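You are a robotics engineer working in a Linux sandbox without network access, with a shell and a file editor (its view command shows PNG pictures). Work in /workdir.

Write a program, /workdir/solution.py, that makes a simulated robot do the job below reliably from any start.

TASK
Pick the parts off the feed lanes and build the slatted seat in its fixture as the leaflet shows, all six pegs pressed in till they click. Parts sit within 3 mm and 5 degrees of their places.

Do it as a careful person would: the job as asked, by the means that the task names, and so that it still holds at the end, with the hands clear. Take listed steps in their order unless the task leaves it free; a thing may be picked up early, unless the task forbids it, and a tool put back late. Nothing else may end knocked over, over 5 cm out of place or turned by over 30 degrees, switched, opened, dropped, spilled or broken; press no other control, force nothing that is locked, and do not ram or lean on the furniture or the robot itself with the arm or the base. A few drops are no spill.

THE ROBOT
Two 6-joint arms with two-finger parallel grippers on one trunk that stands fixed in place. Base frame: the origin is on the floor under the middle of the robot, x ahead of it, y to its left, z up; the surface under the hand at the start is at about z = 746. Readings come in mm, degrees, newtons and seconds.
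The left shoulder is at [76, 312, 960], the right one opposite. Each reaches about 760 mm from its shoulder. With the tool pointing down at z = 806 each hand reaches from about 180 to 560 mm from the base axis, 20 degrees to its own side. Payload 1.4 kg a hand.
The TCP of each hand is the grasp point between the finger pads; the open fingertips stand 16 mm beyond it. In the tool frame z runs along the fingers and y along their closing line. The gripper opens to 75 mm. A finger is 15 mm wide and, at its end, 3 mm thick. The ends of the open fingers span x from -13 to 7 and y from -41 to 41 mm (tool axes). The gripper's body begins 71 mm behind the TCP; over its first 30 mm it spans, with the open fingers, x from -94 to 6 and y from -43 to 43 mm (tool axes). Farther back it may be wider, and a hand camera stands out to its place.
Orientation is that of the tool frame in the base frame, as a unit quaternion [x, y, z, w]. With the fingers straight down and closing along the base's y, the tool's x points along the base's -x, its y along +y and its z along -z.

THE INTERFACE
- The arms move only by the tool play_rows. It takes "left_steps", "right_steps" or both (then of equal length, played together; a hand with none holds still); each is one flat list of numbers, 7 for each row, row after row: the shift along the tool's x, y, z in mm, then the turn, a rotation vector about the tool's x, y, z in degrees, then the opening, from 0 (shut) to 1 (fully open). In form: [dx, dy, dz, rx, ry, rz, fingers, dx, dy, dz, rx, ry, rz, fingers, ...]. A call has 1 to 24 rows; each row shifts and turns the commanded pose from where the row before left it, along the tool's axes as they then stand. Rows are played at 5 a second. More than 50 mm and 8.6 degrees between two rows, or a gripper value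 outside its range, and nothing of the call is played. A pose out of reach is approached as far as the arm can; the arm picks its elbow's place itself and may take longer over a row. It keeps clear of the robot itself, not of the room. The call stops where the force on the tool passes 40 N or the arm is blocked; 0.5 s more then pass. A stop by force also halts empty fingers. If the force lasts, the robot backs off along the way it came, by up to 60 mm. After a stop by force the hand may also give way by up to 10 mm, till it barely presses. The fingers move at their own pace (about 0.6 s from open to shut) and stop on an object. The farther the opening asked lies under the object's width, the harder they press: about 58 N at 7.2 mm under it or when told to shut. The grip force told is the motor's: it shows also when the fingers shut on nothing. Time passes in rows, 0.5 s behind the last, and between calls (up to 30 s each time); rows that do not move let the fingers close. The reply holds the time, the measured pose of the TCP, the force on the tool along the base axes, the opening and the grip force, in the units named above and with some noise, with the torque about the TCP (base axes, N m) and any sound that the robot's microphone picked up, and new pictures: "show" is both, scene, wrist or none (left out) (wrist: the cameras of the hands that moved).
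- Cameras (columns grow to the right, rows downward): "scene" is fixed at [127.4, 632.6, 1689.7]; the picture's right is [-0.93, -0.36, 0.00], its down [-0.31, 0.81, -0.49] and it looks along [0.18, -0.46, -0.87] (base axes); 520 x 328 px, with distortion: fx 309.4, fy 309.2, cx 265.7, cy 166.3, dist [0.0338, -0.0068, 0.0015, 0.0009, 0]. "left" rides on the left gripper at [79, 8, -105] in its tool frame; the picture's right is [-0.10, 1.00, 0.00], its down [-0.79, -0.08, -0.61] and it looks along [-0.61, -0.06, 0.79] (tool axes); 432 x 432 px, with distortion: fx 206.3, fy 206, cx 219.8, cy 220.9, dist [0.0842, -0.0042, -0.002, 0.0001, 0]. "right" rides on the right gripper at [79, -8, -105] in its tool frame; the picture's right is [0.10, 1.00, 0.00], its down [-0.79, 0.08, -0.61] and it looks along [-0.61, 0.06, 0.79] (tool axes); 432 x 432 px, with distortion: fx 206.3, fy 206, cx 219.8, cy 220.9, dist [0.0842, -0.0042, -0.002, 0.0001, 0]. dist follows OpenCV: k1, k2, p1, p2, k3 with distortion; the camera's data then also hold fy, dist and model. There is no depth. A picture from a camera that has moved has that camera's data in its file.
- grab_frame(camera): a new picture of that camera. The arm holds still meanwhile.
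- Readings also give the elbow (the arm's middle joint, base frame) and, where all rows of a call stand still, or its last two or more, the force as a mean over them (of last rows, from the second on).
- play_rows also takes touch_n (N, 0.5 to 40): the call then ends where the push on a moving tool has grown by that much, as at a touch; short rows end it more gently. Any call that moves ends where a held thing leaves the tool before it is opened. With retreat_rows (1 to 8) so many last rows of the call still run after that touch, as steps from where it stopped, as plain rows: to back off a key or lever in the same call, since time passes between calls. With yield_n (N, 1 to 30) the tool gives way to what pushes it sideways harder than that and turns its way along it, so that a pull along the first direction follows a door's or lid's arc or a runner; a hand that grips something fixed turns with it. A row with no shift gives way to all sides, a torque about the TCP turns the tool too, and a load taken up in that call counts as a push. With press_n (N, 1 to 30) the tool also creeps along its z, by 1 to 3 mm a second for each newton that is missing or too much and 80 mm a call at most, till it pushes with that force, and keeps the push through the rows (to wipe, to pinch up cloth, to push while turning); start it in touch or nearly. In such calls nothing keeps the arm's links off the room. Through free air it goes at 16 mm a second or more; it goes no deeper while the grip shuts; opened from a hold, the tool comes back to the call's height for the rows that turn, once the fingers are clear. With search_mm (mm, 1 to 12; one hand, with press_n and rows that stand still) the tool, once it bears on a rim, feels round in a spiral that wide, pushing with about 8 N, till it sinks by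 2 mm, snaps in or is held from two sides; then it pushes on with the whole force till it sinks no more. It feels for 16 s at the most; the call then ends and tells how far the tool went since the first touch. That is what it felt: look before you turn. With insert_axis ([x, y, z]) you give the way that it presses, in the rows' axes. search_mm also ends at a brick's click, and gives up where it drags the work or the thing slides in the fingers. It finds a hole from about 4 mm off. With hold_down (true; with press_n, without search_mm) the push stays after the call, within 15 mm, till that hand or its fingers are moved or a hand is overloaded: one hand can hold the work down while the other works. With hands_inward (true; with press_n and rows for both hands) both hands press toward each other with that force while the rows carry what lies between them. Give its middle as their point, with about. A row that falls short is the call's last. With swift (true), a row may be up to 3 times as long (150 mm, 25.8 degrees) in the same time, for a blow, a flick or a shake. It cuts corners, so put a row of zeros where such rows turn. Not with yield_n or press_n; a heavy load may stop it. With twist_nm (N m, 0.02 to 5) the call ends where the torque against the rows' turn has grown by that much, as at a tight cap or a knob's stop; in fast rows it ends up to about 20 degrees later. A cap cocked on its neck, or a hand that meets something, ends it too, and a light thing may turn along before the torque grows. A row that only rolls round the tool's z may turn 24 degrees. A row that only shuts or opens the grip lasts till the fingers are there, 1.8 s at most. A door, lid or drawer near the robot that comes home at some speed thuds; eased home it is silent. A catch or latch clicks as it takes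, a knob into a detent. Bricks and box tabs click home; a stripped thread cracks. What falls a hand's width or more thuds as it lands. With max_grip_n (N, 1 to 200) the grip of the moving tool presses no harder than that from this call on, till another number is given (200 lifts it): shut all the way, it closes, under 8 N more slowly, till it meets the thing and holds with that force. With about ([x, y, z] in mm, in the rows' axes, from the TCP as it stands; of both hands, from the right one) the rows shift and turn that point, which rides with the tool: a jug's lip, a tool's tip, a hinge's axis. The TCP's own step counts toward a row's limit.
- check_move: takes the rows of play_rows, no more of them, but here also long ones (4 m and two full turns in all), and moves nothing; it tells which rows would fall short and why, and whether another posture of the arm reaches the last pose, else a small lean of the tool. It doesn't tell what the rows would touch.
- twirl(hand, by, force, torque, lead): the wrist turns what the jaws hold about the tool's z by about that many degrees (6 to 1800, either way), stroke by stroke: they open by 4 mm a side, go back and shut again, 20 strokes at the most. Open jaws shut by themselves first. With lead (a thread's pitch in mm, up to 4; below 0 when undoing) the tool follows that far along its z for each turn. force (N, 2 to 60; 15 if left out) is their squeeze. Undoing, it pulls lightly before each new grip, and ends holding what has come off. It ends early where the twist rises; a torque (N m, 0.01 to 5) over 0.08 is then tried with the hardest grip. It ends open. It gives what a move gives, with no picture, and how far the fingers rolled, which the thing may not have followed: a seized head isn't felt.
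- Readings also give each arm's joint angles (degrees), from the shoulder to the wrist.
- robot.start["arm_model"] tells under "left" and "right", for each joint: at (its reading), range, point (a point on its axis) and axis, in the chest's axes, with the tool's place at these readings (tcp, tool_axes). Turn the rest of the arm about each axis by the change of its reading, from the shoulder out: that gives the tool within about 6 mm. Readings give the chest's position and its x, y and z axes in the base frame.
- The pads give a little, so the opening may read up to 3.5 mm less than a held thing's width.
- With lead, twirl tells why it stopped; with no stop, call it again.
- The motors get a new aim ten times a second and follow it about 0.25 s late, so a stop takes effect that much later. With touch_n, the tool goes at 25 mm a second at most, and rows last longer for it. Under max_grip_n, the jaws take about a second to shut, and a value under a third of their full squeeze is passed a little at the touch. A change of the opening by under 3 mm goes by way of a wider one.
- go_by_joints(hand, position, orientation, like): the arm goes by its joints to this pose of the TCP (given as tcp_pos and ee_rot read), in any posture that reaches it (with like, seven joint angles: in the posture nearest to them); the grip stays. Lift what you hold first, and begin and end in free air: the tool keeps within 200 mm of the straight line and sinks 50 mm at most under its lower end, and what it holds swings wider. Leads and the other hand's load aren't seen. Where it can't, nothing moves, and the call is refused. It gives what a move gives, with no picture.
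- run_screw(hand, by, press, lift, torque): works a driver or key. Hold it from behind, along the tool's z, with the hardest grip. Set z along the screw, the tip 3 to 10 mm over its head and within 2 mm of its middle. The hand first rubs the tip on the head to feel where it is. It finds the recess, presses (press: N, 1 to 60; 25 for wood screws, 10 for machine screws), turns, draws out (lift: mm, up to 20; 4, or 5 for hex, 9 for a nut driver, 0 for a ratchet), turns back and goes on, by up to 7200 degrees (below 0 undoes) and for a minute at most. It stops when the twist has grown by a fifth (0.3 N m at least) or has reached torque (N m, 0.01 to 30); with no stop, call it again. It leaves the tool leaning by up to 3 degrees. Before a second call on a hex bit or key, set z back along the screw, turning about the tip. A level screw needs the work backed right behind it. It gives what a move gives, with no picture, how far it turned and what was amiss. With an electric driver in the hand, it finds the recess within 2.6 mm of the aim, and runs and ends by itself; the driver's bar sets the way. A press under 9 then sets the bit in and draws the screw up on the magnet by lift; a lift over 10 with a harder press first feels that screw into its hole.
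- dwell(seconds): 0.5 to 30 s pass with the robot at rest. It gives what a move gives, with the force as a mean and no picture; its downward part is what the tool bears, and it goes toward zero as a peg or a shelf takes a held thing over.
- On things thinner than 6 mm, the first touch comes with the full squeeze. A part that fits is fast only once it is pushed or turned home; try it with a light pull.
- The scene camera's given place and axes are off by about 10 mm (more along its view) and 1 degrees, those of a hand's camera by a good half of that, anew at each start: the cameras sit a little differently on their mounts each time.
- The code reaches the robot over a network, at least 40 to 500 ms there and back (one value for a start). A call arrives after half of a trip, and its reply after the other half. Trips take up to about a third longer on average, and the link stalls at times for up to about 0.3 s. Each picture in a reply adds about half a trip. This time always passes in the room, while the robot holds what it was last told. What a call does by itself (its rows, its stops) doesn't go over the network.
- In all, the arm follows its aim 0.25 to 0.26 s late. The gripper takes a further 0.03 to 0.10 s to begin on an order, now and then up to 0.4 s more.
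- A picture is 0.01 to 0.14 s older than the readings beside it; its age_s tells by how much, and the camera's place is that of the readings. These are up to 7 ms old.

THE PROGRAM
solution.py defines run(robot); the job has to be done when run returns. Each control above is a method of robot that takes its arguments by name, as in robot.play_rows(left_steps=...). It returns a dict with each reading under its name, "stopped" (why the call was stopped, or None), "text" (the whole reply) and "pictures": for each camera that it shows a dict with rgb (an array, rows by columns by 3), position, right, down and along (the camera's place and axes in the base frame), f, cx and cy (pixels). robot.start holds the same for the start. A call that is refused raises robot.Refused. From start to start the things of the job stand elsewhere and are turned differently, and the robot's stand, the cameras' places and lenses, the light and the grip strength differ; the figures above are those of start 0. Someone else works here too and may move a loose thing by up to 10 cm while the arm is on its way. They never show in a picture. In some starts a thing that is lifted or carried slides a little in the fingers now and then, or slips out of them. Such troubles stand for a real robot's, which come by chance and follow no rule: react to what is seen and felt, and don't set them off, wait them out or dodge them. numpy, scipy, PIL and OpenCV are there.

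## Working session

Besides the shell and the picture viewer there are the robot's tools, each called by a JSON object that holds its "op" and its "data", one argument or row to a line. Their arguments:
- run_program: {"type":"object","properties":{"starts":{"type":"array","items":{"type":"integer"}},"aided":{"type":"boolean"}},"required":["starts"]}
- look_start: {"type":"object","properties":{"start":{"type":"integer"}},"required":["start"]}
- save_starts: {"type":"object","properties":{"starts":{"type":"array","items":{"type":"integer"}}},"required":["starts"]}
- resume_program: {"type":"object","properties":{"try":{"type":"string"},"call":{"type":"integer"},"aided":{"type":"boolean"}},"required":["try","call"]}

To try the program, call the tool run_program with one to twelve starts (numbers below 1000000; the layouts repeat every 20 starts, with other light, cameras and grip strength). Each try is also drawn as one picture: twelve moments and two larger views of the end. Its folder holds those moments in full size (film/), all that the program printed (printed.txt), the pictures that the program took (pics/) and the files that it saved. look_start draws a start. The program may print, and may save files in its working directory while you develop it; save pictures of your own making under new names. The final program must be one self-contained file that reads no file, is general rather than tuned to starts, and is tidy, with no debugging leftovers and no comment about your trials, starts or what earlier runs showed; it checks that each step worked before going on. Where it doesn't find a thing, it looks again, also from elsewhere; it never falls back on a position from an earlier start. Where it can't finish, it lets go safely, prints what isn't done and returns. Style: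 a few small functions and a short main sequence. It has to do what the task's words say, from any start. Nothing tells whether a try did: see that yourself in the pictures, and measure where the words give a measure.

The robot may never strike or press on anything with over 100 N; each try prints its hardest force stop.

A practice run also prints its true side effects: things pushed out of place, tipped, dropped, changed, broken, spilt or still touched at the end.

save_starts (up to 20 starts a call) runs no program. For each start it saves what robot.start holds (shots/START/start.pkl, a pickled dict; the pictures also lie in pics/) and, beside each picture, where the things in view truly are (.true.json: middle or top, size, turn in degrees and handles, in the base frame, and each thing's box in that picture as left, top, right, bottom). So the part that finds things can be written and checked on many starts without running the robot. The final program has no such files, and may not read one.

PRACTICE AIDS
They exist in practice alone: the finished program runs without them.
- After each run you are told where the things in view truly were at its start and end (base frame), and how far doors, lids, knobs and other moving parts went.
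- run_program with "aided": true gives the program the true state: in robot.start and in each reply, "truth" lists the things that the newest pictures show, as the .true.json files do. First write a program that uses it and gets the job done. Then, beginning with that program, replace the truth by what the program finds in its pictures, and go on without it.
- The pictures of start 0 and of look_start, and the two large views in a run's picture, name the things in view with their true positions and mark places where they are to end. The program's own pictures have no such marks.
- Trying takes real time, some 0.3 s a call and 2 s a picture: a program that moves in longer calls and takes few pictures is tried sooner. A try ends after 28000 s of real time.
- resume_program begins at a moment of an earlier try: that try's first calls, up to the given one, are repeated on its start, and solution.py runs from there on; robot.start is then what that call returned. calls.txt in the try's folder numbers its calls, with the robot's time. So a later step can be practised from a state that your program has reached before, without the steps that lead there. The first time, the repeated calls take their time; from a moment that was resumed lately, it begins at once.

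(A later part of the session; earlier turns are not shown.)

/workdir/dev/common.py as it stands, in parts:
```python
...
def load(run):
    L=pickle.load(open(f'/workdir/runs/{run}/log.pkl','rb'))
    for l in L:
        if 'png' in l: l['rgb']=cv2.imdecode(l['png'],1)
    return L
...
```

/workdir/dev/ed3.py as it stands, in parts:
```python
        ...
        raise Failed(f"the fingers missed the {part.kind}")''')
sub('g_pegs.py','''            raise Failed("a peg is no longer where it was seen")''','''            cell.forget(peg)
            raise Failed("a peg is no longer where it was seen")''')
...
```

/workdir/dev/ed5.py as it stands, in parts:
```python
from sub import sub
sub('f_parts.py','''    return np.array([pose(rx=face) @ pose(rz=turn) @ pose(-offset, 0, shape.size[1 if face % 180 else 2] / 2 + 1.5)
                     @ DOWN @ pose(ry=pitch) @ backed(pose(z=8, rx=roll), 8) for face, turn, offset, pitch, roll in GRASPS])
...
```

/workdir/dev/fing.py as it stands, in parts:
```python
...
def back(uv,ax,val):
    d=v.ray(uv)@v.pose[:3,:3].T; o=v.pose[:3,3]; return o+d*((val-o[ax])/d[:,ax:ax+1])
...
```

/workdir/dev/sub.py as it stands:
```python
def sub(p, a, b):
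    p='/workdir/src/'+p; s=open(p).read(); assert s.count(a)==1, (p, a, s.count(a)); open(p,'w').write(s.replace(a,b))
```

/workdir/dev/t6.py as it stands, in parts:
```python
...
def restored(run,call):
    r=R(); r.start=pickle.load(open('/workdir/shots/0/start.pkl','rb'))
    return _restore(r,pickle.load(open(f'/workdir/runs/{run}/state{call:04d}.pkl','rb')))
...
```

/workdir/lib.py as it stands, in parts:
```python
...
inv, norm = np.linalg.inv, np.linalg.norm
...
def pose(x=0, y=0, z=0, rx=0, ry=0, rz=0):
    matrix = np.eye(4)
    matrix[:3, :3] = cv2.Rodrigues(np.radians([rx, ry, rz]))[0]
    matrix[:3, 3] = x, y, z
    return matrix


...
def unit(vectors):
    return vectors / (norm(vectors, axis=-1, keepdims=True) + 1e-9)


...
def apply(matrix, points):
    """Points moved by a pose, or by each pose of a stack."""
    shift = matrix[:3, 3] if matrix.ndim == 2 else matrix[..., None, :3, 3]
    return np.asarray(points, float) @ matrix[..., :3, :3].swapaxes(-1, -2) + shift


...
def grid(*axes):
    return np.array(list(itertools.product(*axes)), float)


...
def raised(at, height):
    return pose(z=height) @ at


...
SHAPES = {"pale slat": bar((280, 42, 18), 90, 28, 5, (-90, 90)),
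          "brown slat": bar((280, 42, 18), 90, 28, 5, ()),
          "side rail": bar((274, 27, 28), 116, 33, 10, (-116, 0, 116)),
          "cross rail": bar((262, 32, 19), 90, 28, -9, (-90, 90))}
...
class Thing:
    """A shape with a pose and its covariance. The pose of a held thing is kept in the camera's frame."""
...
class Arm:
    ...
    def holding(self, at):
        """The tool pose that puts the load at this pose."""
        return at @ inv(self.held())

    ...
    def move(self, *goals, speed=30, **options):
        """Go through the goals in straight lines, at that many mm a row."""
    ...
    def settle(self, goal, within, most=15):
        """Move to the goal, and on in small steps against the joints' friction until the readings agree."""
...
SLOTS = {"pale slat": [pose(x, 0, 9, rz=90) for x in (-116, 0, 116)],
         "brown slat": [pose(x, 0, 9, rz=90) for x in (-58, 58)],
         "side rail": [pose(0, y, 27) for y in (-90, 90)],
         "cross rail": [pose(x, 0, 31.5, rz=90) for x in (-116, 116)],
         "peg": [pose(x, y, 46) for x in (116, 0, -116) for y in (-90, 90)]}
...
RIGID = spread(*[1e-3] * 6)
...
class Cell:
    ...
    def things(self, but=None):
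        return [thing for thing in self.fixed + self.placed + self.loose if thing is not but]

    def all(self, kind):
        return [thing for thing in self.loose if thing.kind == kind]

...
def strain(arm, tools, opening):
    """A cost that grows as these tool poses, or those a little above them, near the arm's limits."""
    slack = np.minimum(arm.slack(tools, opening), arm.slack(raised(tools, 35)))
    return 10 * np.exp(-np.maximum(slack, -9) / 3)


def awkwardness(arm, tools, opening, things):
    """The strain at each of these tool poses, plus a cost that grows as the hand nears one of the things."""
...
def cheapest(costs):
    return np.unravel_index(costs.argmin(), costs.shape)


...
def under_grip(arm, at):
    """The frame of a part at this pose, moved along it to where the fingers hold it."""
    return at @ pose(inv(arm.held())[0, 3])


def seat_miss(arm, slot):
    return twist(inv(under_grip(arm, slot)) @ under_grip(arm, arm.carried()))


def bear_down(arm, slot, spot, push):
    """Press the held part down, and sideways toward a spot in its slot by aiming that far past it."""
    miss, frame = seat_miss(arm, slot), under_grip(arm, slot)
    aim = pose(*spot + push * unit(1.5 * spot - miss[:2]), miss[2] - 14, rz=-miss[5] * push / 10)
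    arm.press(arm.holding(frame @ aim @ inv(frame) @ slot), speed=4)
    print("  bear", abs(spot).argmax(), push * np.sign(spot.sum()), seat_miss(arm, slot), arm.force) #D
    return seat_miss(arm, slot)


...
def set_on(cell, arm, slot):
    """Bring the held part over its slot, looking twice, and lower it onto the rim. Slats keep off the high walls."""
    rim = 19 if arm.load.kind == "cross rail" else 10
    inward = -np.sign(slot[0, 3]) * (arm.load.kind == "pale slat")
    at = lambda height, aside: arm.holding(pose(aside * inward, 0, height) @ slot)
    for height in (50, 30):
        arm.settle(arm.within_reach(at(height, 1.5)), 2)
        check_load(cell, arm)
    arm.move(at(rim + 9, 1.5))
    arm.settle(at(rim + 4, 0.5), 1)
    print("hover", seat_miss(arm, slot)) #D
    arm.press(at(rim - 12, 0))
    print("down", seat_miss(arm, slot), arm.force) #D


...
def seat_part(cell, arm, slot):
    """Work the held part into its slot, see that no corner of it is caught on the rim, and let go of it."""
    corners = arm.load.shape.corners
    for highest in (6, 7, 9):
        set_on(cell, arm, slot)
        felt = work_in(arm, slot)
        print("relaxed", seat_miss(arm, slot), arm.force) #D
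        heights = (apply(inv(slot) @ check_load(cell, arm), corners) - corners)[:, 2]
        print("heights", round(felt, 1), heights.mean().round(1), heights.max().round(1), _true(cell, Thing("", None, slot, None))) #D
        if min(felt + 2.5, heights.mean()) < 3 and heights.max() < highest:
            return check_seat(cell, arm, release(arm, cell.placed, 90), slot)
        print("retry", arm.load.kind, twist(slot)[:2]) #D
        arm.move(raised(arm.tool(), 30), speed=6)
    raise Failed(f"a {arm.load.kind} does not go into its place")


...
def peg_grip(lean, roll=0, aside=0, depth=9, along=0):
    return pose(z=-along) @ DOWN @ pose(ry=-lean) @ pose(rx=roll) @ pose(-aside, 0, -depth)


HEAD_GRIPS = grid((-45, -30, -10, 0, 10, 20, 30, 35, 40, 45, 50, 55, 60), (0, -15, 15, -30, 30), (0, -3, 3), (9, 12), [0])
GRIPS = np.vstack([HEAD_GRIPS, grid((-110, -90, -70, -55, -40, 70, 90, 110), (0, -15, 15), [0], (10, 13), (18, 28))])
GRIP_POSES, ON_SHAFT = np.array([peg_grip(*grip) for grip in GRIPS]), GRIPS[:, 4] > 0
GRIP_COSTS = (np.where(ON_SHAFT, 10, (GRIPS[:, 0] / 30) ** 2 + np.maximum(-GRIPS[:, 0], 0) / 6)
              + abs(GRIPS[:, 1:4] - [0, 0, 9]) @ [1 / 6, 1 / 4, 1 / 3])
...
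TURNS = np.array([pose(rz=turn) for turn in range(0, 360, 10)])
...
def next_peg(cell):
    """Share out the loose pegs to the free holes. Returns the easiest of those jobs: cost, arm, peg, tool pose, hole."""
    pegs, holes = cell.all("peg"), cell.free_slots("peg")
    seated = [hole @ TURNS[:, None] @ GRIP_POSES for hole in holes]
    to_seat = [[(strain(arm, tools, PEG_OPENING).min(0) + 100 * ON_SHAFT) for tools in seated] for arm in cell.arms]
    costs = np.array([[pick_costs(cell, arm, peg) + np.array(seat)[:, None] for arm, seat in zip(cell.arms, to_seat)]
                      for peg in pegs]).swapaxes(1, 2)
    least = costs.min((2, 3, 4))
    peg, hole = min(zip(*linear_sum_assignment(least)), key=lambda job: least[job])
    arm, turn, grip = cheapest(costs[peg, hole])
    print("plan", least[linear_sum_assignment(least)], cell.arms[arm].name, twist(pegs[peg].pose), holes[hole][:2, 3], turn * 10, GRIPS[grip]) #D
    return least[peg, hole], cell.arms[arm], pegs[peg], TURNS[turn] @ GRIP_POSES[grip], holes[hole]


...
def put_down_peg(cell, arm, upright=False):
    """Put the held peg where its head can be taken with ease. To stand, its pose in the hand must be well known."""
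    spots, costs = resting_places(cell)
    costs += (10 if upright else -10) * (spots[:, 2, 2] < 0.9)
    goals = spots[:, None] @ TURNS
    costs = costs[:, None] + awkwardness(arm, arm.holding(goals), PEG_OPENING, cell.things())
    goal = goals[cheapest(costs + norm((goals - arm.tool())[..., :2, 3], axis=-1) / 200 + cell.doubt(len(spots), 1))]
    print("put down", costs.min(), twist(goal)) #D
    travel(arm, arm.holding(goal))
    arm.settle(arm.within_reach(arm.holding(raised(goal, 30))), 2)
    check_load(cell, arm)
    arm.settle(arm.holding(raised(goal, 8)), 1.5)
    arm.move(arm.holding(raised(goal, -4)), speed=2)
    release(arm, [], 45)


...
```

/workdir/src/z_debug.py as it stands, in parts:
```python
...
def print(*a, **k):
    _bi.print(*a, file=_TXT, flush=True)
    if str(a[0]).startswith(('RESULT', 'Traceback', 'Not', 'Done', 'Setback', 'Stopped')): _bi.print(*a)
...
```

```bash
cd /workdir; for f in $(grep -l "move peg" runs/0[23]*/trace.txt); do echo "=== $f"; grep "move peg\|^put down\|^stock\|Setback\|^peg 0\|^in hand.*False" $f | awk '/move peg/{p=1} p' | head -14 | cut -c1-130; done | head -150
```

```text
=== runs/024_start11/trace.txt
move peg 1.9737231203134904 1 0 [40.  0.  0.  9.]
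put down 0.08229750113909932 [178. -55.  30.   0.   0. -10.]
peg 0.8 [ 299.38 -236.05   29.61    0.3    -1.62   -0.  ]
peg 0.78 [245.25 330.4   29.27   0.56  -1.81   0.  ]
peg 0.77 [174.67 -52.77  29.66  -1.26  -1.03   0.  ]
peg 0.73 [ 227.83 -207.38   28.86   -0.16    0.09   -0.  ]
peg 0.72 [ 241.33 -138.38   29.58    1.28    0.41   -0.  ]
=== runs/026_start13/trace.txt
move peg 11.539507370251249 0 140 [-25.  30.   3.   9.]
put down 0.08442596448001635 [ 178. -125.   30.    0.    0.  -20.]
peg 0.78 [276.09 311.22  29.19   0.09  -1.11  -0.  ]
peg 0.78 [ 233.83 -227.63   29.15   -0.34    0.44   -0.  ]
peg 0.76 [ 267.95 -144.87   28.95    0.28   -1.29   -0.  ]
peg 0.72 [229.81 232.87  29.03  -0.05   0.18  -0.  ]
peg 0.7 [173.46 -47.54  28.37  -1.13  -1.29   0.  ]
peg 0.66 [ 172.46 -125.95   29.78    0.58   -1.1     0.  ]
=== runs/026_start8/trace.txt
move peg 10.844045982272082 0 190 [-10. -30.   0.  12.]
=== runs/027_start28/trace.txt
move peg 11.449745095541239 0 200 [-25. -30.   3.  12.]
=== runs/027_start33/trace.txt
move peg 11.143464131880473 0 150 [-35.  30.   0.  12.]
put down 0.5960237505784284 [178.  15.  30.   0.   0. -20.]
peg 0.81 [275.57 311.34  29.59   0.6   -1.71   0.  ]
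peg 0.78 [ 268.18 -144.65   28.74    0.34   -1.27   -0.  ]
peg 0.77 [ 233.56 -227.67   29.23    0.1    -0.01    0.  ]
peg 0.77 [173.18 -47.14  28.98  -2.08  -1.44   0.  ]
peg 0.76 [229.19 233.32  29.31   0.34   0.16  -0.  ]
peg 0.61 [187.76   8.46  -1.57  51.62  72.48 -60.76]
=== runs/028_start48/trace.txt
move peg 14.780632443250965 1 30 [35. 30.  0. 12.  0.]
put down 0.11874621035083441 [178.  50.  30.   0.   0. -30.]
peg 0.79 [ 250.54 -183.89   29.63    0.77   -1.71   -0.  ]
peg 0.75 [177.24  49.62  29.23   1.96  -1.55   0.  ]
peg 0.64 [ 205.3  -169.3    29.84   -0.55   -1.7     0.  ]
peg 0.62 [ 212.93 -239.52   30.51   -0.44    0.3    -0.  ]
peg 0.62 [248.23 -79.27  29.5   -0.3   -0.59  -0.  ]
peg 0.63 [194.3  249.12  29.59  -0.13   1.66  -0.  ]
Setback: a peg does not click.
peg 0.77 [ 250.36 -183.74   29.53    0.63   -1.96   -0.  ]
peg 0.72 [ 205.45 -169.44   29.62   -0.78   -1.71    0.  ]
peg 0.63 [247.24 -76.31  30.3    0.04  -0.53   0.  ]
Setback: a peg does not click.
peg 0.63 [247.77 -79.95  29.69   0.23   0.08  -0.  ]
=== runs/028_start53/trace.txt
move peg 14.273658757360597 1 150 [ 0. 30.  3. 12.  0.]
put down 0.11874664541939467 [ 178. -125.   30.   -0.   -0.  -90.]
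peg 0.8 [ 233.59 -227.59   29.23    0.17   -0.09   -0.  ]
peg 0.79 [275.67 311.23  29.41   0.38  -1.58   0.  ]
peg 0.76 [ 266.43 -144.2    29.67    0.62   -0.09    0.  ]
peg 0.74 [229.32 232.36  29.32   0.14   0.24   0.  ]
peg 0.73 [172.83 -46.62  29.51  -2.08  -1.6   -0.  ]
peg 0.66 [ 175.36 -124.8    29.17    0.5    -1.42    0.  ]
Setback: a pale slat does not lie in its place.
peg 0.8 [275.87 311.02  29.44   0.12  -1.39  -0.  ]
peg 0.78 [ 233.52 -227.75   29.48    0.12   -0.5     0.  ]
peg 0.77 [ 268.12 -144.92   28.87    0.66   -1.31   -0.  ]
peg 0.74 [229.73 232.66  28.9    0.48  -0.1   -0.  ]
peg 0.66 [172.76 -46.61  29.57  -1.52  -1.47   0.  ]
=== runs/031_start208/trace.txt
move peg 13.779522474950511 1 200 [-10. -30.   3.  12.   0.]
put down 0.11961617407042596 [178.  50.  30.   0.   0.  40.]
peg 0.67 [182.81  80.11  -0.43 -60.75  64.13  83.97]
stock [0, 0, 0, 0, 0]
move peg 37.994715579043444 1 180 [-70. -15.   0.  13.  18.]
Setback: the left hand did not get to its place.
move peg 42.73800473489469 1 330 [ 70. -15.   0.  13.  18.]
Setback: a peg is no longer where it was seen.
peg 0.69 [182.2   80.72   0.79 -61.09  63.18  83.93]
stock [0, 0, 0, 0, 0]
move peg 28.101618329336617 1 180 [-70. -15.   0.  13.  18.]
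Setback: the left hand did not get to its place.
move peg 34.515272297931084 1 130 [-45.  30.   3.  12.   0.]
put down 14.651934236576297 [ 58.    30.    27.   -49.14  85.12  94.54]
=== runs/031_start213/trace.txt
move peg 13.475203901532439 0 300 [ 40. -30.  -3.  12.   0.]
put down 0.12340091774999531 [ 178. -125.   30.    0.    0.    0.]
peg 0.61 [ 193.74 -134.85   -1.7    52.5    72.35  -56.48]
stock [0, 0, 0, 0, 0]
Setback: a pale slat does not lie in its place.
move peg 62.46950394045139 0 10 [90.  0.  0. 13. 28.]
Setback: a peg lies where the hands cannot take it.
stock [0, 0, 0, 0, -1]
peg 0.61 [ 193.63 -134.52   -1.3    49.32   68.53  -58.73]
stock [0, 0, 0, 0, 0]
move peg 101.6347813835885 0 0 [ 90. -15.   0.  13.  18.]
Setback: a peg lies where the hands cannot take it.
peg 0.55 [ 193.71 -134.82   -1.02   49.5    74.65  -58.7 ]
stock [0, 0, 0, 0, 0]
=== runs/032_start308/trace.txt
move peg 15.206451951125873 1 200 [-10. -30.   3.  12.   0.]
in hand [2.49 0.56 2.81 3.85 0.63 1.22] 0.6104219959998981 False
put down 0.11889569202755179 [178.  50.  30.   0.   0.  60.]
peg 0.8 [177.99  53.03  30.04  -0.36  -0.99   0.  ]
stock [0, 0, 0, 0, 0]
Setback: a pale slat does not lie in its place.
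=== runs/032_start313/trace.txt
move peg 16.408298500925543 1 160 [-10.  30.   3.  12.   0.]
in hand [-2.02  1.88 -1.04 10.03 -3.46  3.27] 0.3554942662215125 False
put down 0.16844866521297558 [ 178.   15.   30.   -0.   -0. -110.]
peg 0.8 [179.56  14.44  29.87  -0.08  -0.96  -0.  ]
stock [0, 0, 0, 0, 0]
Setback: the pale slat slipped out of the fingers.
stock [0, 0, 0, 0, 0]
Setback: a pale slat does not lie in its place.
=== runs/032_start315/trace.txt
move peg 17.411233095087745 1 0 [90.  0.  0. 13. 18.]
in hand [-0.31 -0.35  0.76  2.62 -0.25 -0.71] 0.5353222628764425 False
put down 2.5978069914666655 [ 58.    30.    27.   -64.84  64.84  72.01]
stock [0, 0, 0, 0, -1]
stock [0, 0, 0, 0, -1]
stock [0, 0, 0, 0, -1]
Setback: no peg was found.
stock [0, 0, 0, 0, -1]
stock [0, 0, 0, 0, -1]
peg 0.43 [ 92.01 -70.22  43.54  66.85  60.8  -76.18]
stock [0, 0, 0, 0, 0]
Setback: a peg is no longer where it was seen.
stock [0, 0, 0, 0, -1]
peg 0.5 [ 91.47 -69.51  41.81  67.07  65.14 -81.55]
=== runs/033_start308/trace.txt
move peg 15.116251740391473 1 200 [-10. -30.   3.  12.   0.]
Setback: the left hand did not get to its place.
move peg 15.441853578645148 1 180 [-70.   0.   0.  10.  28.]
in hand [-0.92  0.21 -2.14  0.2   0.53  0.05] 0.5516452426348485 False
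put down 106.15523825430164 [ 58.    30.     9.   -64.84  64.84  72.01]
peg 0.7 [ 58.41  31.09   9.32 -62.36  63.79  72.6 ]
stock [0, 0, 0, 0, 0]
move peg 8.219287571277967 1 0 [55.  0. -3. 12.  0.]
in hand [-0.5   0.09 -1.68 -1.26 -0.32  0.06] 0.7072325361215166 False
put down 0.11877271920017274 [178.  15.  30.   0.   0. -30.]
peg 0.81 [182.43  12.28  29.63  -0.17  -0.45   0.  ]
stock [0, 0, 0, 0, 0]
=== runs/033_start313/trace.txt
move peg 12.978956898631 1 150 [-10.  30.   3.  12.   0.]
in hand [ 0.1  -1.   -1.51 -3.42 -4.72 -0.84] 0.7025868666768712 False
put down 0.21945383592154352 [ 178. -125.   30.    0.    0.  -80.]
stock [0, 0, 0, 0, -1]
peg 0.66 [171.1  -95.97  -1.59 -74.17  56.41  87.51]
stock [0, 0, 0, 0, 0]
```

```bash
cd /workdir; sed -n 20,36p src/z_debug.py | cut -c1-420; sed -n 91,127p src/z_debug.py; cat > dev/t10.py <<'E'
from common import *
for run in ('027_start33','028_start48','028_start53','031_start208','031_start213','032_start308','032_start313','033_start308','033_start313'):
    L=load(run)
    for l in L:
        held=[t for t in l['things'] if t[2] and t[0]=='peg']
        if held and l['n']<75:
            p=l['pose']@held[0][1]
            s=int(run.split('start')[1]); x0=430 if s%20 in (7,9,11,12,14,15,19) else 380 if s%20 in(1,13) else 330
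            tr=[t for t in (l.get('truth') or []) if 'peg' in t['name']]
            t=min(tr,key=lambda t:norm(np.array(t['middle'])-[x0,50,750]-p[:3,3])) if tr else None
            print(run,l['n'],'est mid',(apply(p,[0,0,-17.5])).round(1),'axis',p[:3,2].round(2), t and {k:(np.round(np.array(v)-[x0,50,750],1) if k=='middle' else v) for k,v in t.items() if k not in('name','box')})
E
cd dev; python3 t10.py | cut -c1-300
```

```text
        if m:
            for p, z, w in zip(view.project(apply(view.seen_from(th), m[0])), m[1], m[3]):
                cv2.circle(im, tuple((((p + .5) * sc - .5) * 16).astype(int)), 14, (0, 200, 0) if w > 0 and norm(p - z) < .9 else (0, 0, 255), -1, cv2.LINE_AA, 4)
    return im
_look = Cell.look
def _look2(self, arm, *a, **k):
    view = _look(self, arm, *a, **k)
    _N[0] += 1
    ths = self.things() + [arm.load] * bool(arm.load)
    print(f"  look{_N[0]} {arm.name} t={arm.reply['t']} rt={_tm.time() - _T0:.0f} cpu={_tm.process_time():.0f} c={_C[0]} innov", twist(inv(arm.calibration.guess) @ view.pose).round(1), ' '.join(f"{t.kind[:2]}{'*' if t.held else ''}{t.support:.2f}/{t.samples}" for t in ths if t.samples > 5))
    cv2.imwrite(f'look{_N[0]:03d}.jpg', _draw(view, ths))
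    _LOG.append(dict(n=_N[0], arm=arm.name, joints=arm.calibration.joints, opening=arm.opening, pose=view.pose, cov=view.cov, call=_C[0], png=cv2.imencode('.png', view.rgb.astype('u1'))[1], mount=arm.mount, lens=view.lens, dist=view.dist, guess=arm.calibration.guess,
                     things=[(t.kind, t.pose, t.held, t.support) for t in ths], truth=getattr(self.robot, 'truth', None)))
    return view
Cell.look = _look2
_C = [0]
class _Spy:
def _layout(cell):
    s = cell.robot.start
    return int(norm(_LAY - [*s['left_tcp_pos'], *s['right_tcp_pos']], axis=1).argmin())
def _true(cell, part):
    o = np.array([10 * round(-cell.arms[0].calibration.base[0, 3] / 50 + 0.4) * 5 - 20, 50, 750])
    T = [t for t in cell.robot.truth or [] if 'centre' in t and t.get('size', [0])[0] > 250 and t['size'][1] < 50]
    if not T: return ''
    t = min(T, key=lambda t: norm(t['centre'] - o - part.pose[:3, 3]))
    return f"true {t['centre'] - o} yaw {t.get('yaw')} tilt {t.get('tilt')}"
_TRIED = set()
def _variant(cell):
    n = len(cell.placed)
    first = n not in _TRIED; _TRIED.add(n)
    return _SEARCH and first and (n + _layout(cell)) % 3 == 0
def _search(arm, slot):
    for k in range(3):
        arm.play([], wait=2, free=False, press_n=12, search_mm=4, insert_axis=(-arm.tool()[2, :3]).tolist())
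        print('searched', seat_miss(arm, slot), f'rt={_tm.time() - _T0:.0f}')
        if seat_miss(arm, slot)[2] < 2: break
_DROPPED = set()
def _trouble(cell, arm, slot):
    n = len(cell.placed) + 1
    share = _DROPS.get((_layout(cell), n))
    if share is None or n in _DROPPED: return
    _DROPPED.add(n)
    here = arm.tool()
    arm.move(arm.within_reach(raised(here, max(CARRY - here[2, 3], 0))))
    goal = arm.holding(slot)
    if arm.load.kind == 'peg': goal = arm.holding(slot @ TURNS)[awkwardness(arm, arm.holding(raised(slot, 10) @ TURNS), 26, cell.things()).argmin()]
    change = solve_joints(arm.side, arm.reading_for(arm.within_reach(raised(goal, CARRY - goal[2, 3])))) - arm.joints
    path = [link_frames(arm.side, arm.joints + change * s)[-1] for s in np.linspace(0, 1, 21)[1:]]
    k = int(share * 20)
    arm.play(path[:k])
    kind, arm.load, arm.fingers = arm.load.kind, None, 1.0
    arm.play(path[k:k + 3], wait=2)
    arm.grip(0)
    raise Failed(f'practice drop of the {kind}')
027_start33 21 est mid [ 157.3 -125.2   89.3] axis [-0.74  0.43  0.52] None
027_start33 22 est mid [176.8  16.5  41.6] axis [-0.  0.  1.] NoneTraceback (most recent call last):
  File "/workdir/dev/t10.py", line 10, in <module>
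    t=min(tr,key=lambda t:norm(np.array(t['middle'])-[x0,50,750]-p[:3,3])) if tr else None
      ~~~^^^^^^^^^^^^^^^^^^^^^^^^^^^^^^^^^^^^^^^^^^^^^^^^^^^^^^^^^^^^^^^^^
  File "/workdir/dev/t10.py", line 10, in <lambda>
    t=min(tr,key=lambda t:norm(np.array(t['middle'])-[x0,50,750]-p[:3,3])) if tr else None
                                        ~^^^^^^^^^^
KeyError: 'middle'
```

```bash
cd /workdir/dev; sed -i "s/t\['middle'\]/t['centre']/; s/k=='middle'/k=='centre'/; s/if 'peg' in t\['name'\]/if 'peg' in t['name'] and 'centre' in t and t['size'][0]<100/" t10.py; python3 t10.py | cut -c1-300
```

```text
027_start33 21 est mid [ 157.3 -125.2   89.3] axis [-0.74  0.43  0.52] None
027_start33 22 est mid [176.8  16.5  41.6] axis [-0.  0.  1.] None
028_start48 31 est mid [150.7  53.4  81.7] axis [-0.95 -0.05  0.32] {'centre': array([150.,  53.,  84.]), 'size': [18.0, 18.0, 45.0], 'yaw': 90.0, 'tilt': 75, 'foot_top_z': [818.0, 850.0]}
028_start48 32 est mid [179.6  51.4  44.8] axis [-0.02  0.02  1.  ] {'centre': array([178.,  52.,  46.]), 'size': [18.0, 18.0, 45.0], 'yaw': -129.0, 'tilt': 2, 'foot_top_z': [773.0, 819.0]}
028_start53 21 est mid [ 159.8 -128.    77. ] axis [-0.71  0.56  0.42] {'centre': array([ 159., -126.,   78.]), 'size': [18.0, 18.0, 45.0], 'yaw': -131.0, 'tilt': 65, 'foot_top_z': [809.0, 847.0]}
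028_start53 22 est mid [ 176.6 -119.3   38.4] axis [ 0.01 -0.    1.  ] {'centre': array([ 175., -119.,   41.]), 'size': [18.0, 18.0, 45.0], 'yaw': -16.0, 'tilt': 3, 'foot_top_z': [768.0, 814.0]}
031_start208 25 est mid [151.7  53.2  86.5] axis [-0.94 -0.05  0.33] {'centre': array([147.,  56.,  88.]), 'size': [18.0, 18.0, 45.0], 'yaw': 107.0, 'tilt': 74, 'foot_top_z': [822.0, 854.0]}
031_start208 26 est mid [179.9  47.4  44.7] axis [-0.02  0.    1.  ] {'centre': array([181.,  45.,  49.]), 'size': [18.0, 18.0, 45.0], 'yaw': -51.0, 'tilt': 16, 'foot_top_z': [775.0, 823.0]}
031_start213 25 est mid [ 159.4 -130.7   77.2] axis [-0.74  0.48  0.48] {'centre': array([ 155., -137.,   81.]), 'size': [18.0, 18.0, 45.0], 'yaw': -154.0, 'tilt': 65, 'foot_top_z': [811.0, 851.0]}
031_start213 26 est mid [ 177.4 -124.8   44.3] axis [-0.01 -0.01  1.  ] {'centre': array([ 176., -117.,   46.]), 'size': [18.0, 18.0, 45.0], 'yaw': 48.0, 'tilt': 23, 'foot_top_z': [771.0, 822.0]}
032_start308 25 est mid [151.9  55.7  61.3] axis [-0.97  0.01  0.25] {'centre': array([150.,  55.,  62.]), 'size': [18.0, 18.0, 45.0], 'yaw': 86.0, 'tilt': 77, 'foot_top_z': [798.0, 826.0]}
032_start308 26 est mid [179.7  51.4  42.9] axis [ 0. -0.  1.] {'centre': array([178.,  52.,  45.]), 'size': [18.0, 18.0, 45.0], 'yaw': -37.0, 'tilt': 2, 'foot_top_z': [772.0, 818.0]}
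032_start313 39 est mid [ 158.2 -129.8   83.4] axis [-0.63  0.63  0.45] {'centre': array([ 158., -131.,   85.]), 'size': [18.0, 18.0, 45.0], 'yaw': -141.0, 'tilt': 66, 'foot_top_z': [815.0, 854.0]}
032_start313 40 est mid [180.5  17.4  40.1] axis [-0. -0.  1.] {'centre': array([181.,  18.,  40.]), 'size': [18.0, 18.0, 45.0], 'yaw': -36.0, 'tilt': 2, 'foot_top_z': [767.0, 813.0]}
033_start308 27 est mid [150.7  51.7  83.3] axis [-0.96 -0.04  0.27] {'centre': array([150.,  52.,  84.]), 'size': [18.0, 18.0, 45.0], 'yaw': 87.0, 'tilt': 74, 'foot_top_z': [817.0, 852.0]}
033_start308 28 est mid [59.9 12.9 38.8] axis [-0.    0.99  0.1 ] {'centre': array([60., 14., 40.]), 'size': [18.0, 18.0, 45.0], 'yaw': -2.0, 'tilt': 84, 'foot_top_z': [777.0, 803.0]}
033_start308 45 est mid [54.2 14.2 90.8] axis [0.04 0.99 0.15] {'centre': array([54., 14., 90.]), 'size': [18.0, 18.0, 45.0], 'yaw': -4.0, 'tilt': 83, 'foot_top_z': [827.0, 854.0]}
033_start308 46 est mid [180.3  12.5  44.3] axis [-0.02  0.01  1.  ] {'centre': array([181.,  12.,  45.]), 'size': [18.0, 18.0, 45.0], 'yaw': -134.0, 'tilt': 0, 'foot_top_z': [772.0, 817.0]}
033_start313 39 est mid [ 158.3 -125.1   77.7] axis [-0.78  0.47  0.41] {'centre': array([ 159., -126.,   78.]), 'size': [18.0, 18.0, 45.0], 'yaw': -126.0, 'tilt': 66, 'foot_top_z': [808.0, 847.0]}
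033_start313 40 est mid [ 180.2 -120.1   42.4] axis [-0. -0.  1.] {'centre': array([ 181., -120.,   42.]), 'size': [18.0, 18.0, 45.0], 'yaw': -12.0, 'tilt': 2, 'foot_top_z': [769.0, 815.0]}
```

```bash
cd /workdir/dev; cat > t9.py <<'E'
from t6 import *
cell=restored('033_start313',327)
for k in ('brown slat','side rail','cross rail'):
    for p in cell.all(k): cell.loose.remove(p)
    for s in SLOTS[k]: cell.placed.append(Thing(k,SHAPES[k],s,RIGID))
peg=cell.all('peg')[-1]
G=grid((-110,-90,-70,-55,-40,40,55,70,90,110),(0,-15,15,-30,30),[0],(10,13,15),(0,18,28)); GP=np.array([peg_grip(*g) for g in G])
for name,P in (('313',peg.pose),('213',pose(193.74,-134.85,-1.7,52.5,72.35,-56.48)),('33',pose(187.76,8.46,-1.57,51.62,72.48,-60.76)),('208',pose(182.81,80.11,-0.43,-60.75,64.13,83.97))):
  for op in (32,24,20):
    tools=P@TURNS[:,None]@GP
    c=np.array([awkwardness(a,tools,op,cell.things(peg)) for a in cell.arms])+1000*((G[:,4]==0)&(op<24)); a,t,g=cheapest(c)
    print(name,op,c.min().round(1),a,t*10,G[g],'strain',strain(cell.arms[a],tools[t,g],op).round(1),'z',tools[t,g][:3,2].round(2))
E
python3 t9.py
```

```text
313 32 17.2 0 20 [110.  30.   0.  15.  18.] strain 0.3 z [ 0.03  0.46 -0.89]
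313 24 12.7 0 200 [-70. -30.   0.  15.  18.] strain 0.7 z [ 0.2  -0.1  -0.97]
313 20 7.8 0 320 [ 90. -30.   0.  15.  18.] strain 1.1 z [ 0.1   0.18 -0.98]
213 32 27.1 0 340 [110. -30.   0.  15.  28.] strain 2.7 z [ 0.32 -0.29 -0.9 ]
213 24 14.0 0 160 [-70.  30.   0.  15.  28.] strain 0.6 z [ 0.13  0.26 -0.96]
213 20 10.8 0 220 [-70. -30.   0.  15.  28.] strain 0.5 z [ 0.08  0.25 -0.97]
33 32 10.1 1 20 [110.  15.   0.  15.  18.] strain 0.0 z [ 0.15 -0.4  -0.9 ]
33 24 6.4 1 40 [110.  30.   0.  15.   0.] strain 0.0 z [ 0.21 -0.35 -0.91]
33 20 6.0 1 30 [110.  30.   0.  15.  18.] strain 0.4 z [ 0.06 -0.4  -0.91]
208 32 6.2 1 180 [-70. -15.   0.  15.   0.] strain 0.1 z [ 0.15 -0.13 -0.98]
208 24 1.3 1 180 [-70. -15.   0.  15.   0.] strain 0.1 z [ 0.15 -0.13 -0.98]
208 20 5.3 1 150 [-70.  15.   0.  15.  18.] strain 0.2 z [ 0.12 -0.13 -0.98]
```

```bash
cd /workdir/dev; cat > t9.py <<'E'
from t6 import *
cell=restored('033_start313',327)
for k in ('brown slat','side rail','cross rail'):
    for p in cell.all(k): cell.loose.remove(p)
    for s in SLOTS[k]: cell.placed.append(Thing(k,SHAPES[k],s,RIGID))
peg=cell.all('peg')[-1]
G=grid((-110,-90,-70,-55,-40,70,90,110),(0,-15,15,-30,30),[0],(10,13),(0,18,28)); GP=np.array([peg_grip(*g) for g in G])
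for name,P in (('313',peg.pose),('213',pose(193.74,-134.85,-1.7,52.5,72.35,-56.48)),('33',pose(187.76,8.46,-1.57,51.62,72.48,-60.76)),('208',pose(182.81,80.11,-0.43,-60.75,64.13,83.97))):
  for op in (32,28,22):
    tools=P@TURNS[:,None]@GP
    c0=np.array([awkwardness(a,tools,op,cell.things(peg)) for a in cell.arms])
    out=[]
    for nm,m in (('head',G[:,4]==0),('shaft15',(G[:,4]>0)&(abs(G[:,1])<20)),('shaft30',G[:,4]>0)):
        c=c0+1000*~m; a,t,g=cheapest(c); out.append(f"{nm} {c.min():.1f} {G[g]}")
    print(name,op,*out)
E
python3 t9.py
```

```text
313 32 head 60.0 [-40.  30.   0.  13.   0.] shaft15 34.8 [90.  0.  0. 13. 18.] shaft30 34.8 [ 90. -30.   0.  13.  18.]
313 28 head 28.5 [110.  30.   0.  13.   0.] shaft15 23.5 [90.  0.  0. 13. 18.] shaft30 23.5 [90. 30.  0. 13. 18.]
313 22 head 16.8 [110.  30.   0.  13.   0.] shaft15 19.3 [90.  0.  0. 13. 18.] shaft30 19.3 [90. 30.  0. 13. 18.]
213 32 head 194.7 [-55.  30.   0.  13.   0.] shaft15 41.0 [90.  0.  0. 13. 28.] shaft30 41.0 [90. 30.  0. 13. 28.]
213 28 head 115.3 [110. -15.   0.  13.   0.] shaft15 35.9 [90.  0.  0. 13. 28.] shaft30 35.9 [90. 30.  0. 13. 28.]
213 22 head 37.0 [-90.   0.   0.  13.   0.] shaft15 34.0 [-70. -15.   0.  13.  18.] shaft30 27.0 [-70.  30.   0.  13.  18.]
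33 32 head 45.1 [110. -30.   0.  13.   0.] shaft15 19.7 [110. -15.   0.  13.  18.] shaft30 19.7 [110. -15.   0.  13.  18.]
33 28 head 19.7 [110.  30.   0.  13.   0.] shaft15 15.5 [110. -15.   0.  13.  18.] shaft30 15.5 [110. -15.   0.  13.  18.]
33 22 head 7.9 [110.  15.   0.  13.   0.] shaft15 15.0 [110. -15.   0.  13.  18.] shaft30 12.8 [110.  30.   0.  13.  18.]
208 32 head 7.1 [-70. -15.   0.  13.   0.] shaft15 21.1 [-70. -15.   0.  13.  18.] shaft30 21.1 [-70. -15.   0.  13.  18.]
208 28 head 3.5 [-70. -15.   0.  13.   0.] shaft15 14.6 [ 70. -15.   0.  13.  18.] shaft30 14.6 [ 70. -15.   0.  13.  18.]
208 22 head 2.7 [-70.  15.   0.  13.   0.] shaft15 10.1 [70.  0.  0. 13. 18.] shaft30 10.1 [70.  0.  0. 13. 18.]
```

```bash
cd /workdir; cp -r src src_bak9; cat > /tmp/e.py <<'E'
import sys; sys.path.insert(0,'dev')
from sub import sub
import re
sub('g_pegs.py','(10, 13), (18, 28))])','(10, 13), (0, 18, 28))])')
sub('g_pegs.py','GRIP_POSES, ON_SHAFT = np.array([peg_grip(*grip) for grip in GRIPS]), GRIPS[:, 4] > 0','GRIP_POSES, FROM_SIDE = np.array([peg_grip(*grip) for grip in GRIPS]), np.arange(len(GRIPS)) >= len(HEAD_GRIPS)')
sub('g_pegs.py','np.where(ON_SHAFT, 10,','np.where(FROM_SIDE, 10,')
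sub('g_pegs.py','100 * ON_SHAFT','100 * FROM_SIDE')
sub('g_pegs.py','''    arm.settle(arm.holding(raised(goal, 8)), 1.5)
    arm.move(arm.holding(raised(goal, -4)), speed=2)
''','''    arm.settle(arm.holding(raised(goal, 9)), 1.5)
    arm.settle(arm.holding(raised(goal, 0.5)), 0.7)
''')
sub('f_parts.py','''def bear_down(arm, slot, spot, push):
    """Press the held part down, and sideways toward a spot in its slot by aiming that far past it."""
    miss, frame = seat_miss(arm, slot), under_grip(arm, slot)
    aim = pose(*spot + push * unit(1.5 * spot - miss[:2]), miss[2] - 14, rz=-miss[5] * push / 10)
''','''def high_wall(arm, slot):
    """The side of its slot, along the slot's y, at which the held part has a high wall: 1, -1 or 0."""
    return round(np.sign(slot[0, 3]) * slot[0, 1]) * (arm.load.kind == "pale slat")


def bear_down(arm, slot, spot, push):
    """Press the held part down, and sideways toward a spot in its slot by aiming that far past it.

    The push tips the wrist. At a high wall that would keep the part's foot off it, so there the aim tips back.
    """
    miss, frame, wall = seat_miss(arm, slot), under_grip(arm, slot), high_wall(arm, slot)
    roll = 0.3 * push * wall * (spot[1] * wall > 0)
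    aim = pose(*spot + push * unit(1.5 * spot - miss[:2]), miss[2] - 14, rx=roll, rz=-miss[5] * push / 10)
''')
sub('f_parts.py','''    inward = -np.sign(slot[0, 3]) * (arm.load.kind == "pale slat")
    at = lambda height, aside: arm.holding(pose(aside * inward, 0, height) @ slot)
''','''    at = lambda height, aside: arm.holding(slot @ pose(0, -aside * high_wall(arm, slot), height))
''')
sub('f_parts.py','for highest in (6, 7, 9):','for highest in (6, 7, 8, 9):')
E
python3 /tmp/e.py; sh mk.sh x_t32.txt; sed -n 1,94p src/a_geom.py; python3 -c "
from lib import *
for s in SLOTS['pale slat']:
  for w in (s,s@pose(rz=180)): print(w[0,3],round(np.sign(w[0,3])*w[0,1]),(w@pose(0,-1.5*round(np.sign(w[0,3])*w[0,1]),10))[:3,3])
"; (cd dev; timeout 500 python3 fake.py 2>&1 | tail -5 | cut -c1-200)
```

```text
"""Build the slatted seat: five slats, two side rails, two cross rails, six pegs.

Box models of the fixture and the parts are fitted to the edges in the wrist pictures. Each fit also
calibrates the arm that took the picture. Lengths are in mm, angles in degrees, poses are 4 x 4 matrices.
The world frame is that of the fixture: origin in the middle of its plate, x away from the robot, z up.
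"""
import itertools

import cv2
import numpy as np
from scipy.optimize import linear_sum_assignment
from scipy.spatial.transform import Rotation

inv, norm = np.linalg.inv, np.linalg.norm


class Failed(Exception):
    """A step that cannot be finished."""


# ---------------------------------------------------------------- poses

def pose(x=0, y=0, z=0, rx=0, ry=0, rz=0):
    matrix = np.eye(4)
    matrix[:3, :3] = cv2.Rodrigues(np.radians([rx, ry, rz]))[0]
    matrix[:3, 3] = x, y, z
    return matrix


def twist(matrix):
    """The six numbers from which pose() makes this matrix."""
    return np.r_[matrix[:3, 3], Rotation.from_matrix(matrix[:3, :3]).as_rotvec(degrees=True)]


def unit(vectors):
    return vectors / (norm(vectors, axis=-1, keepdims=True) + 1e-9)


def dot(a, b):
    return (a * b).sum(-1)


def apply(matrix, points):
    """Points moved by a pose, or by each pose of a stack."""
    shift = matrix[:3, 3] if matrix.ndim == 2 else matrix[..., None, :3, 3]
    return np.asarray(points, float) @ matrix[..., :3, :3].swapaxes(-1, -2) + shift


def adjoint(matrix):
    """Turns a small twist about the axes of this pose into one about the axes of its parent frame."""
    turn, out = matrix[:3, :3], np.zeros((6, 6))
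    out[:3, :3] = out[3:, 3:] = turn
    out[:3, 3:] = np.radians(np.cross(matrix[:3, 3], turn.T).T)
    return out


def spread(*sigma):
    return np.diag(np.square(sigma, dtype=float))


def between(start, end, share):
    step = twist(inv(start) @ end)
    return start @ pose(*step * share)


def grid(*axes):
    return np.array(list(itertools.product(*axes)), float)


def poses(twists):
    out = np.tile(np.eye(4), twists.shape[:-1] + (1, 1))
    out[..., :3, :3].flat = Rotation.from_rotvec(twists[..., 3:].reshape(-1, 3), degrees=True).as_matrix()
    out[..., :3, 3] = twists[..., :3]
    return out


def about(point, turns):
    """Turns about the world's axes, made about this point instead of the origin."""
    return pose(*point) @ turns @ pose(*-point)


def raised(at, height):
    return pose(z=height) @ at


def backed(tool, by):
    return tool @ pose(z=-by)


DOWN = pose(ry=180)


# ---------------------------------------------------------------- shapes

-116.0 1 [-1.14500000e+02 -9.18485099e-17  1.90000000e+01]
-116.0 -1 [-1.1450000e+02 -2.7554553e-16  1.9000000e+01]
0.0 0 [ 0.  0. 19.]
0.0 0 [ 0.  0. 19.]
116.0 -1 [1.14500000e+02 9.18485099e-17 1.90000000e+01]
116.0 1 [1.1450000e+02 2.7554553e-16 1.9000000e+01]
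    start_peg(cell, arm, slot)
    ~~~~~~~~~^^^^^^^^^^^^^^^^^
  File "/workdir/lib.py", line 1594, in start_peg
    raise Failed("a peg does not go into its hole")
lib.Failed: a peg does not go into its hole
```

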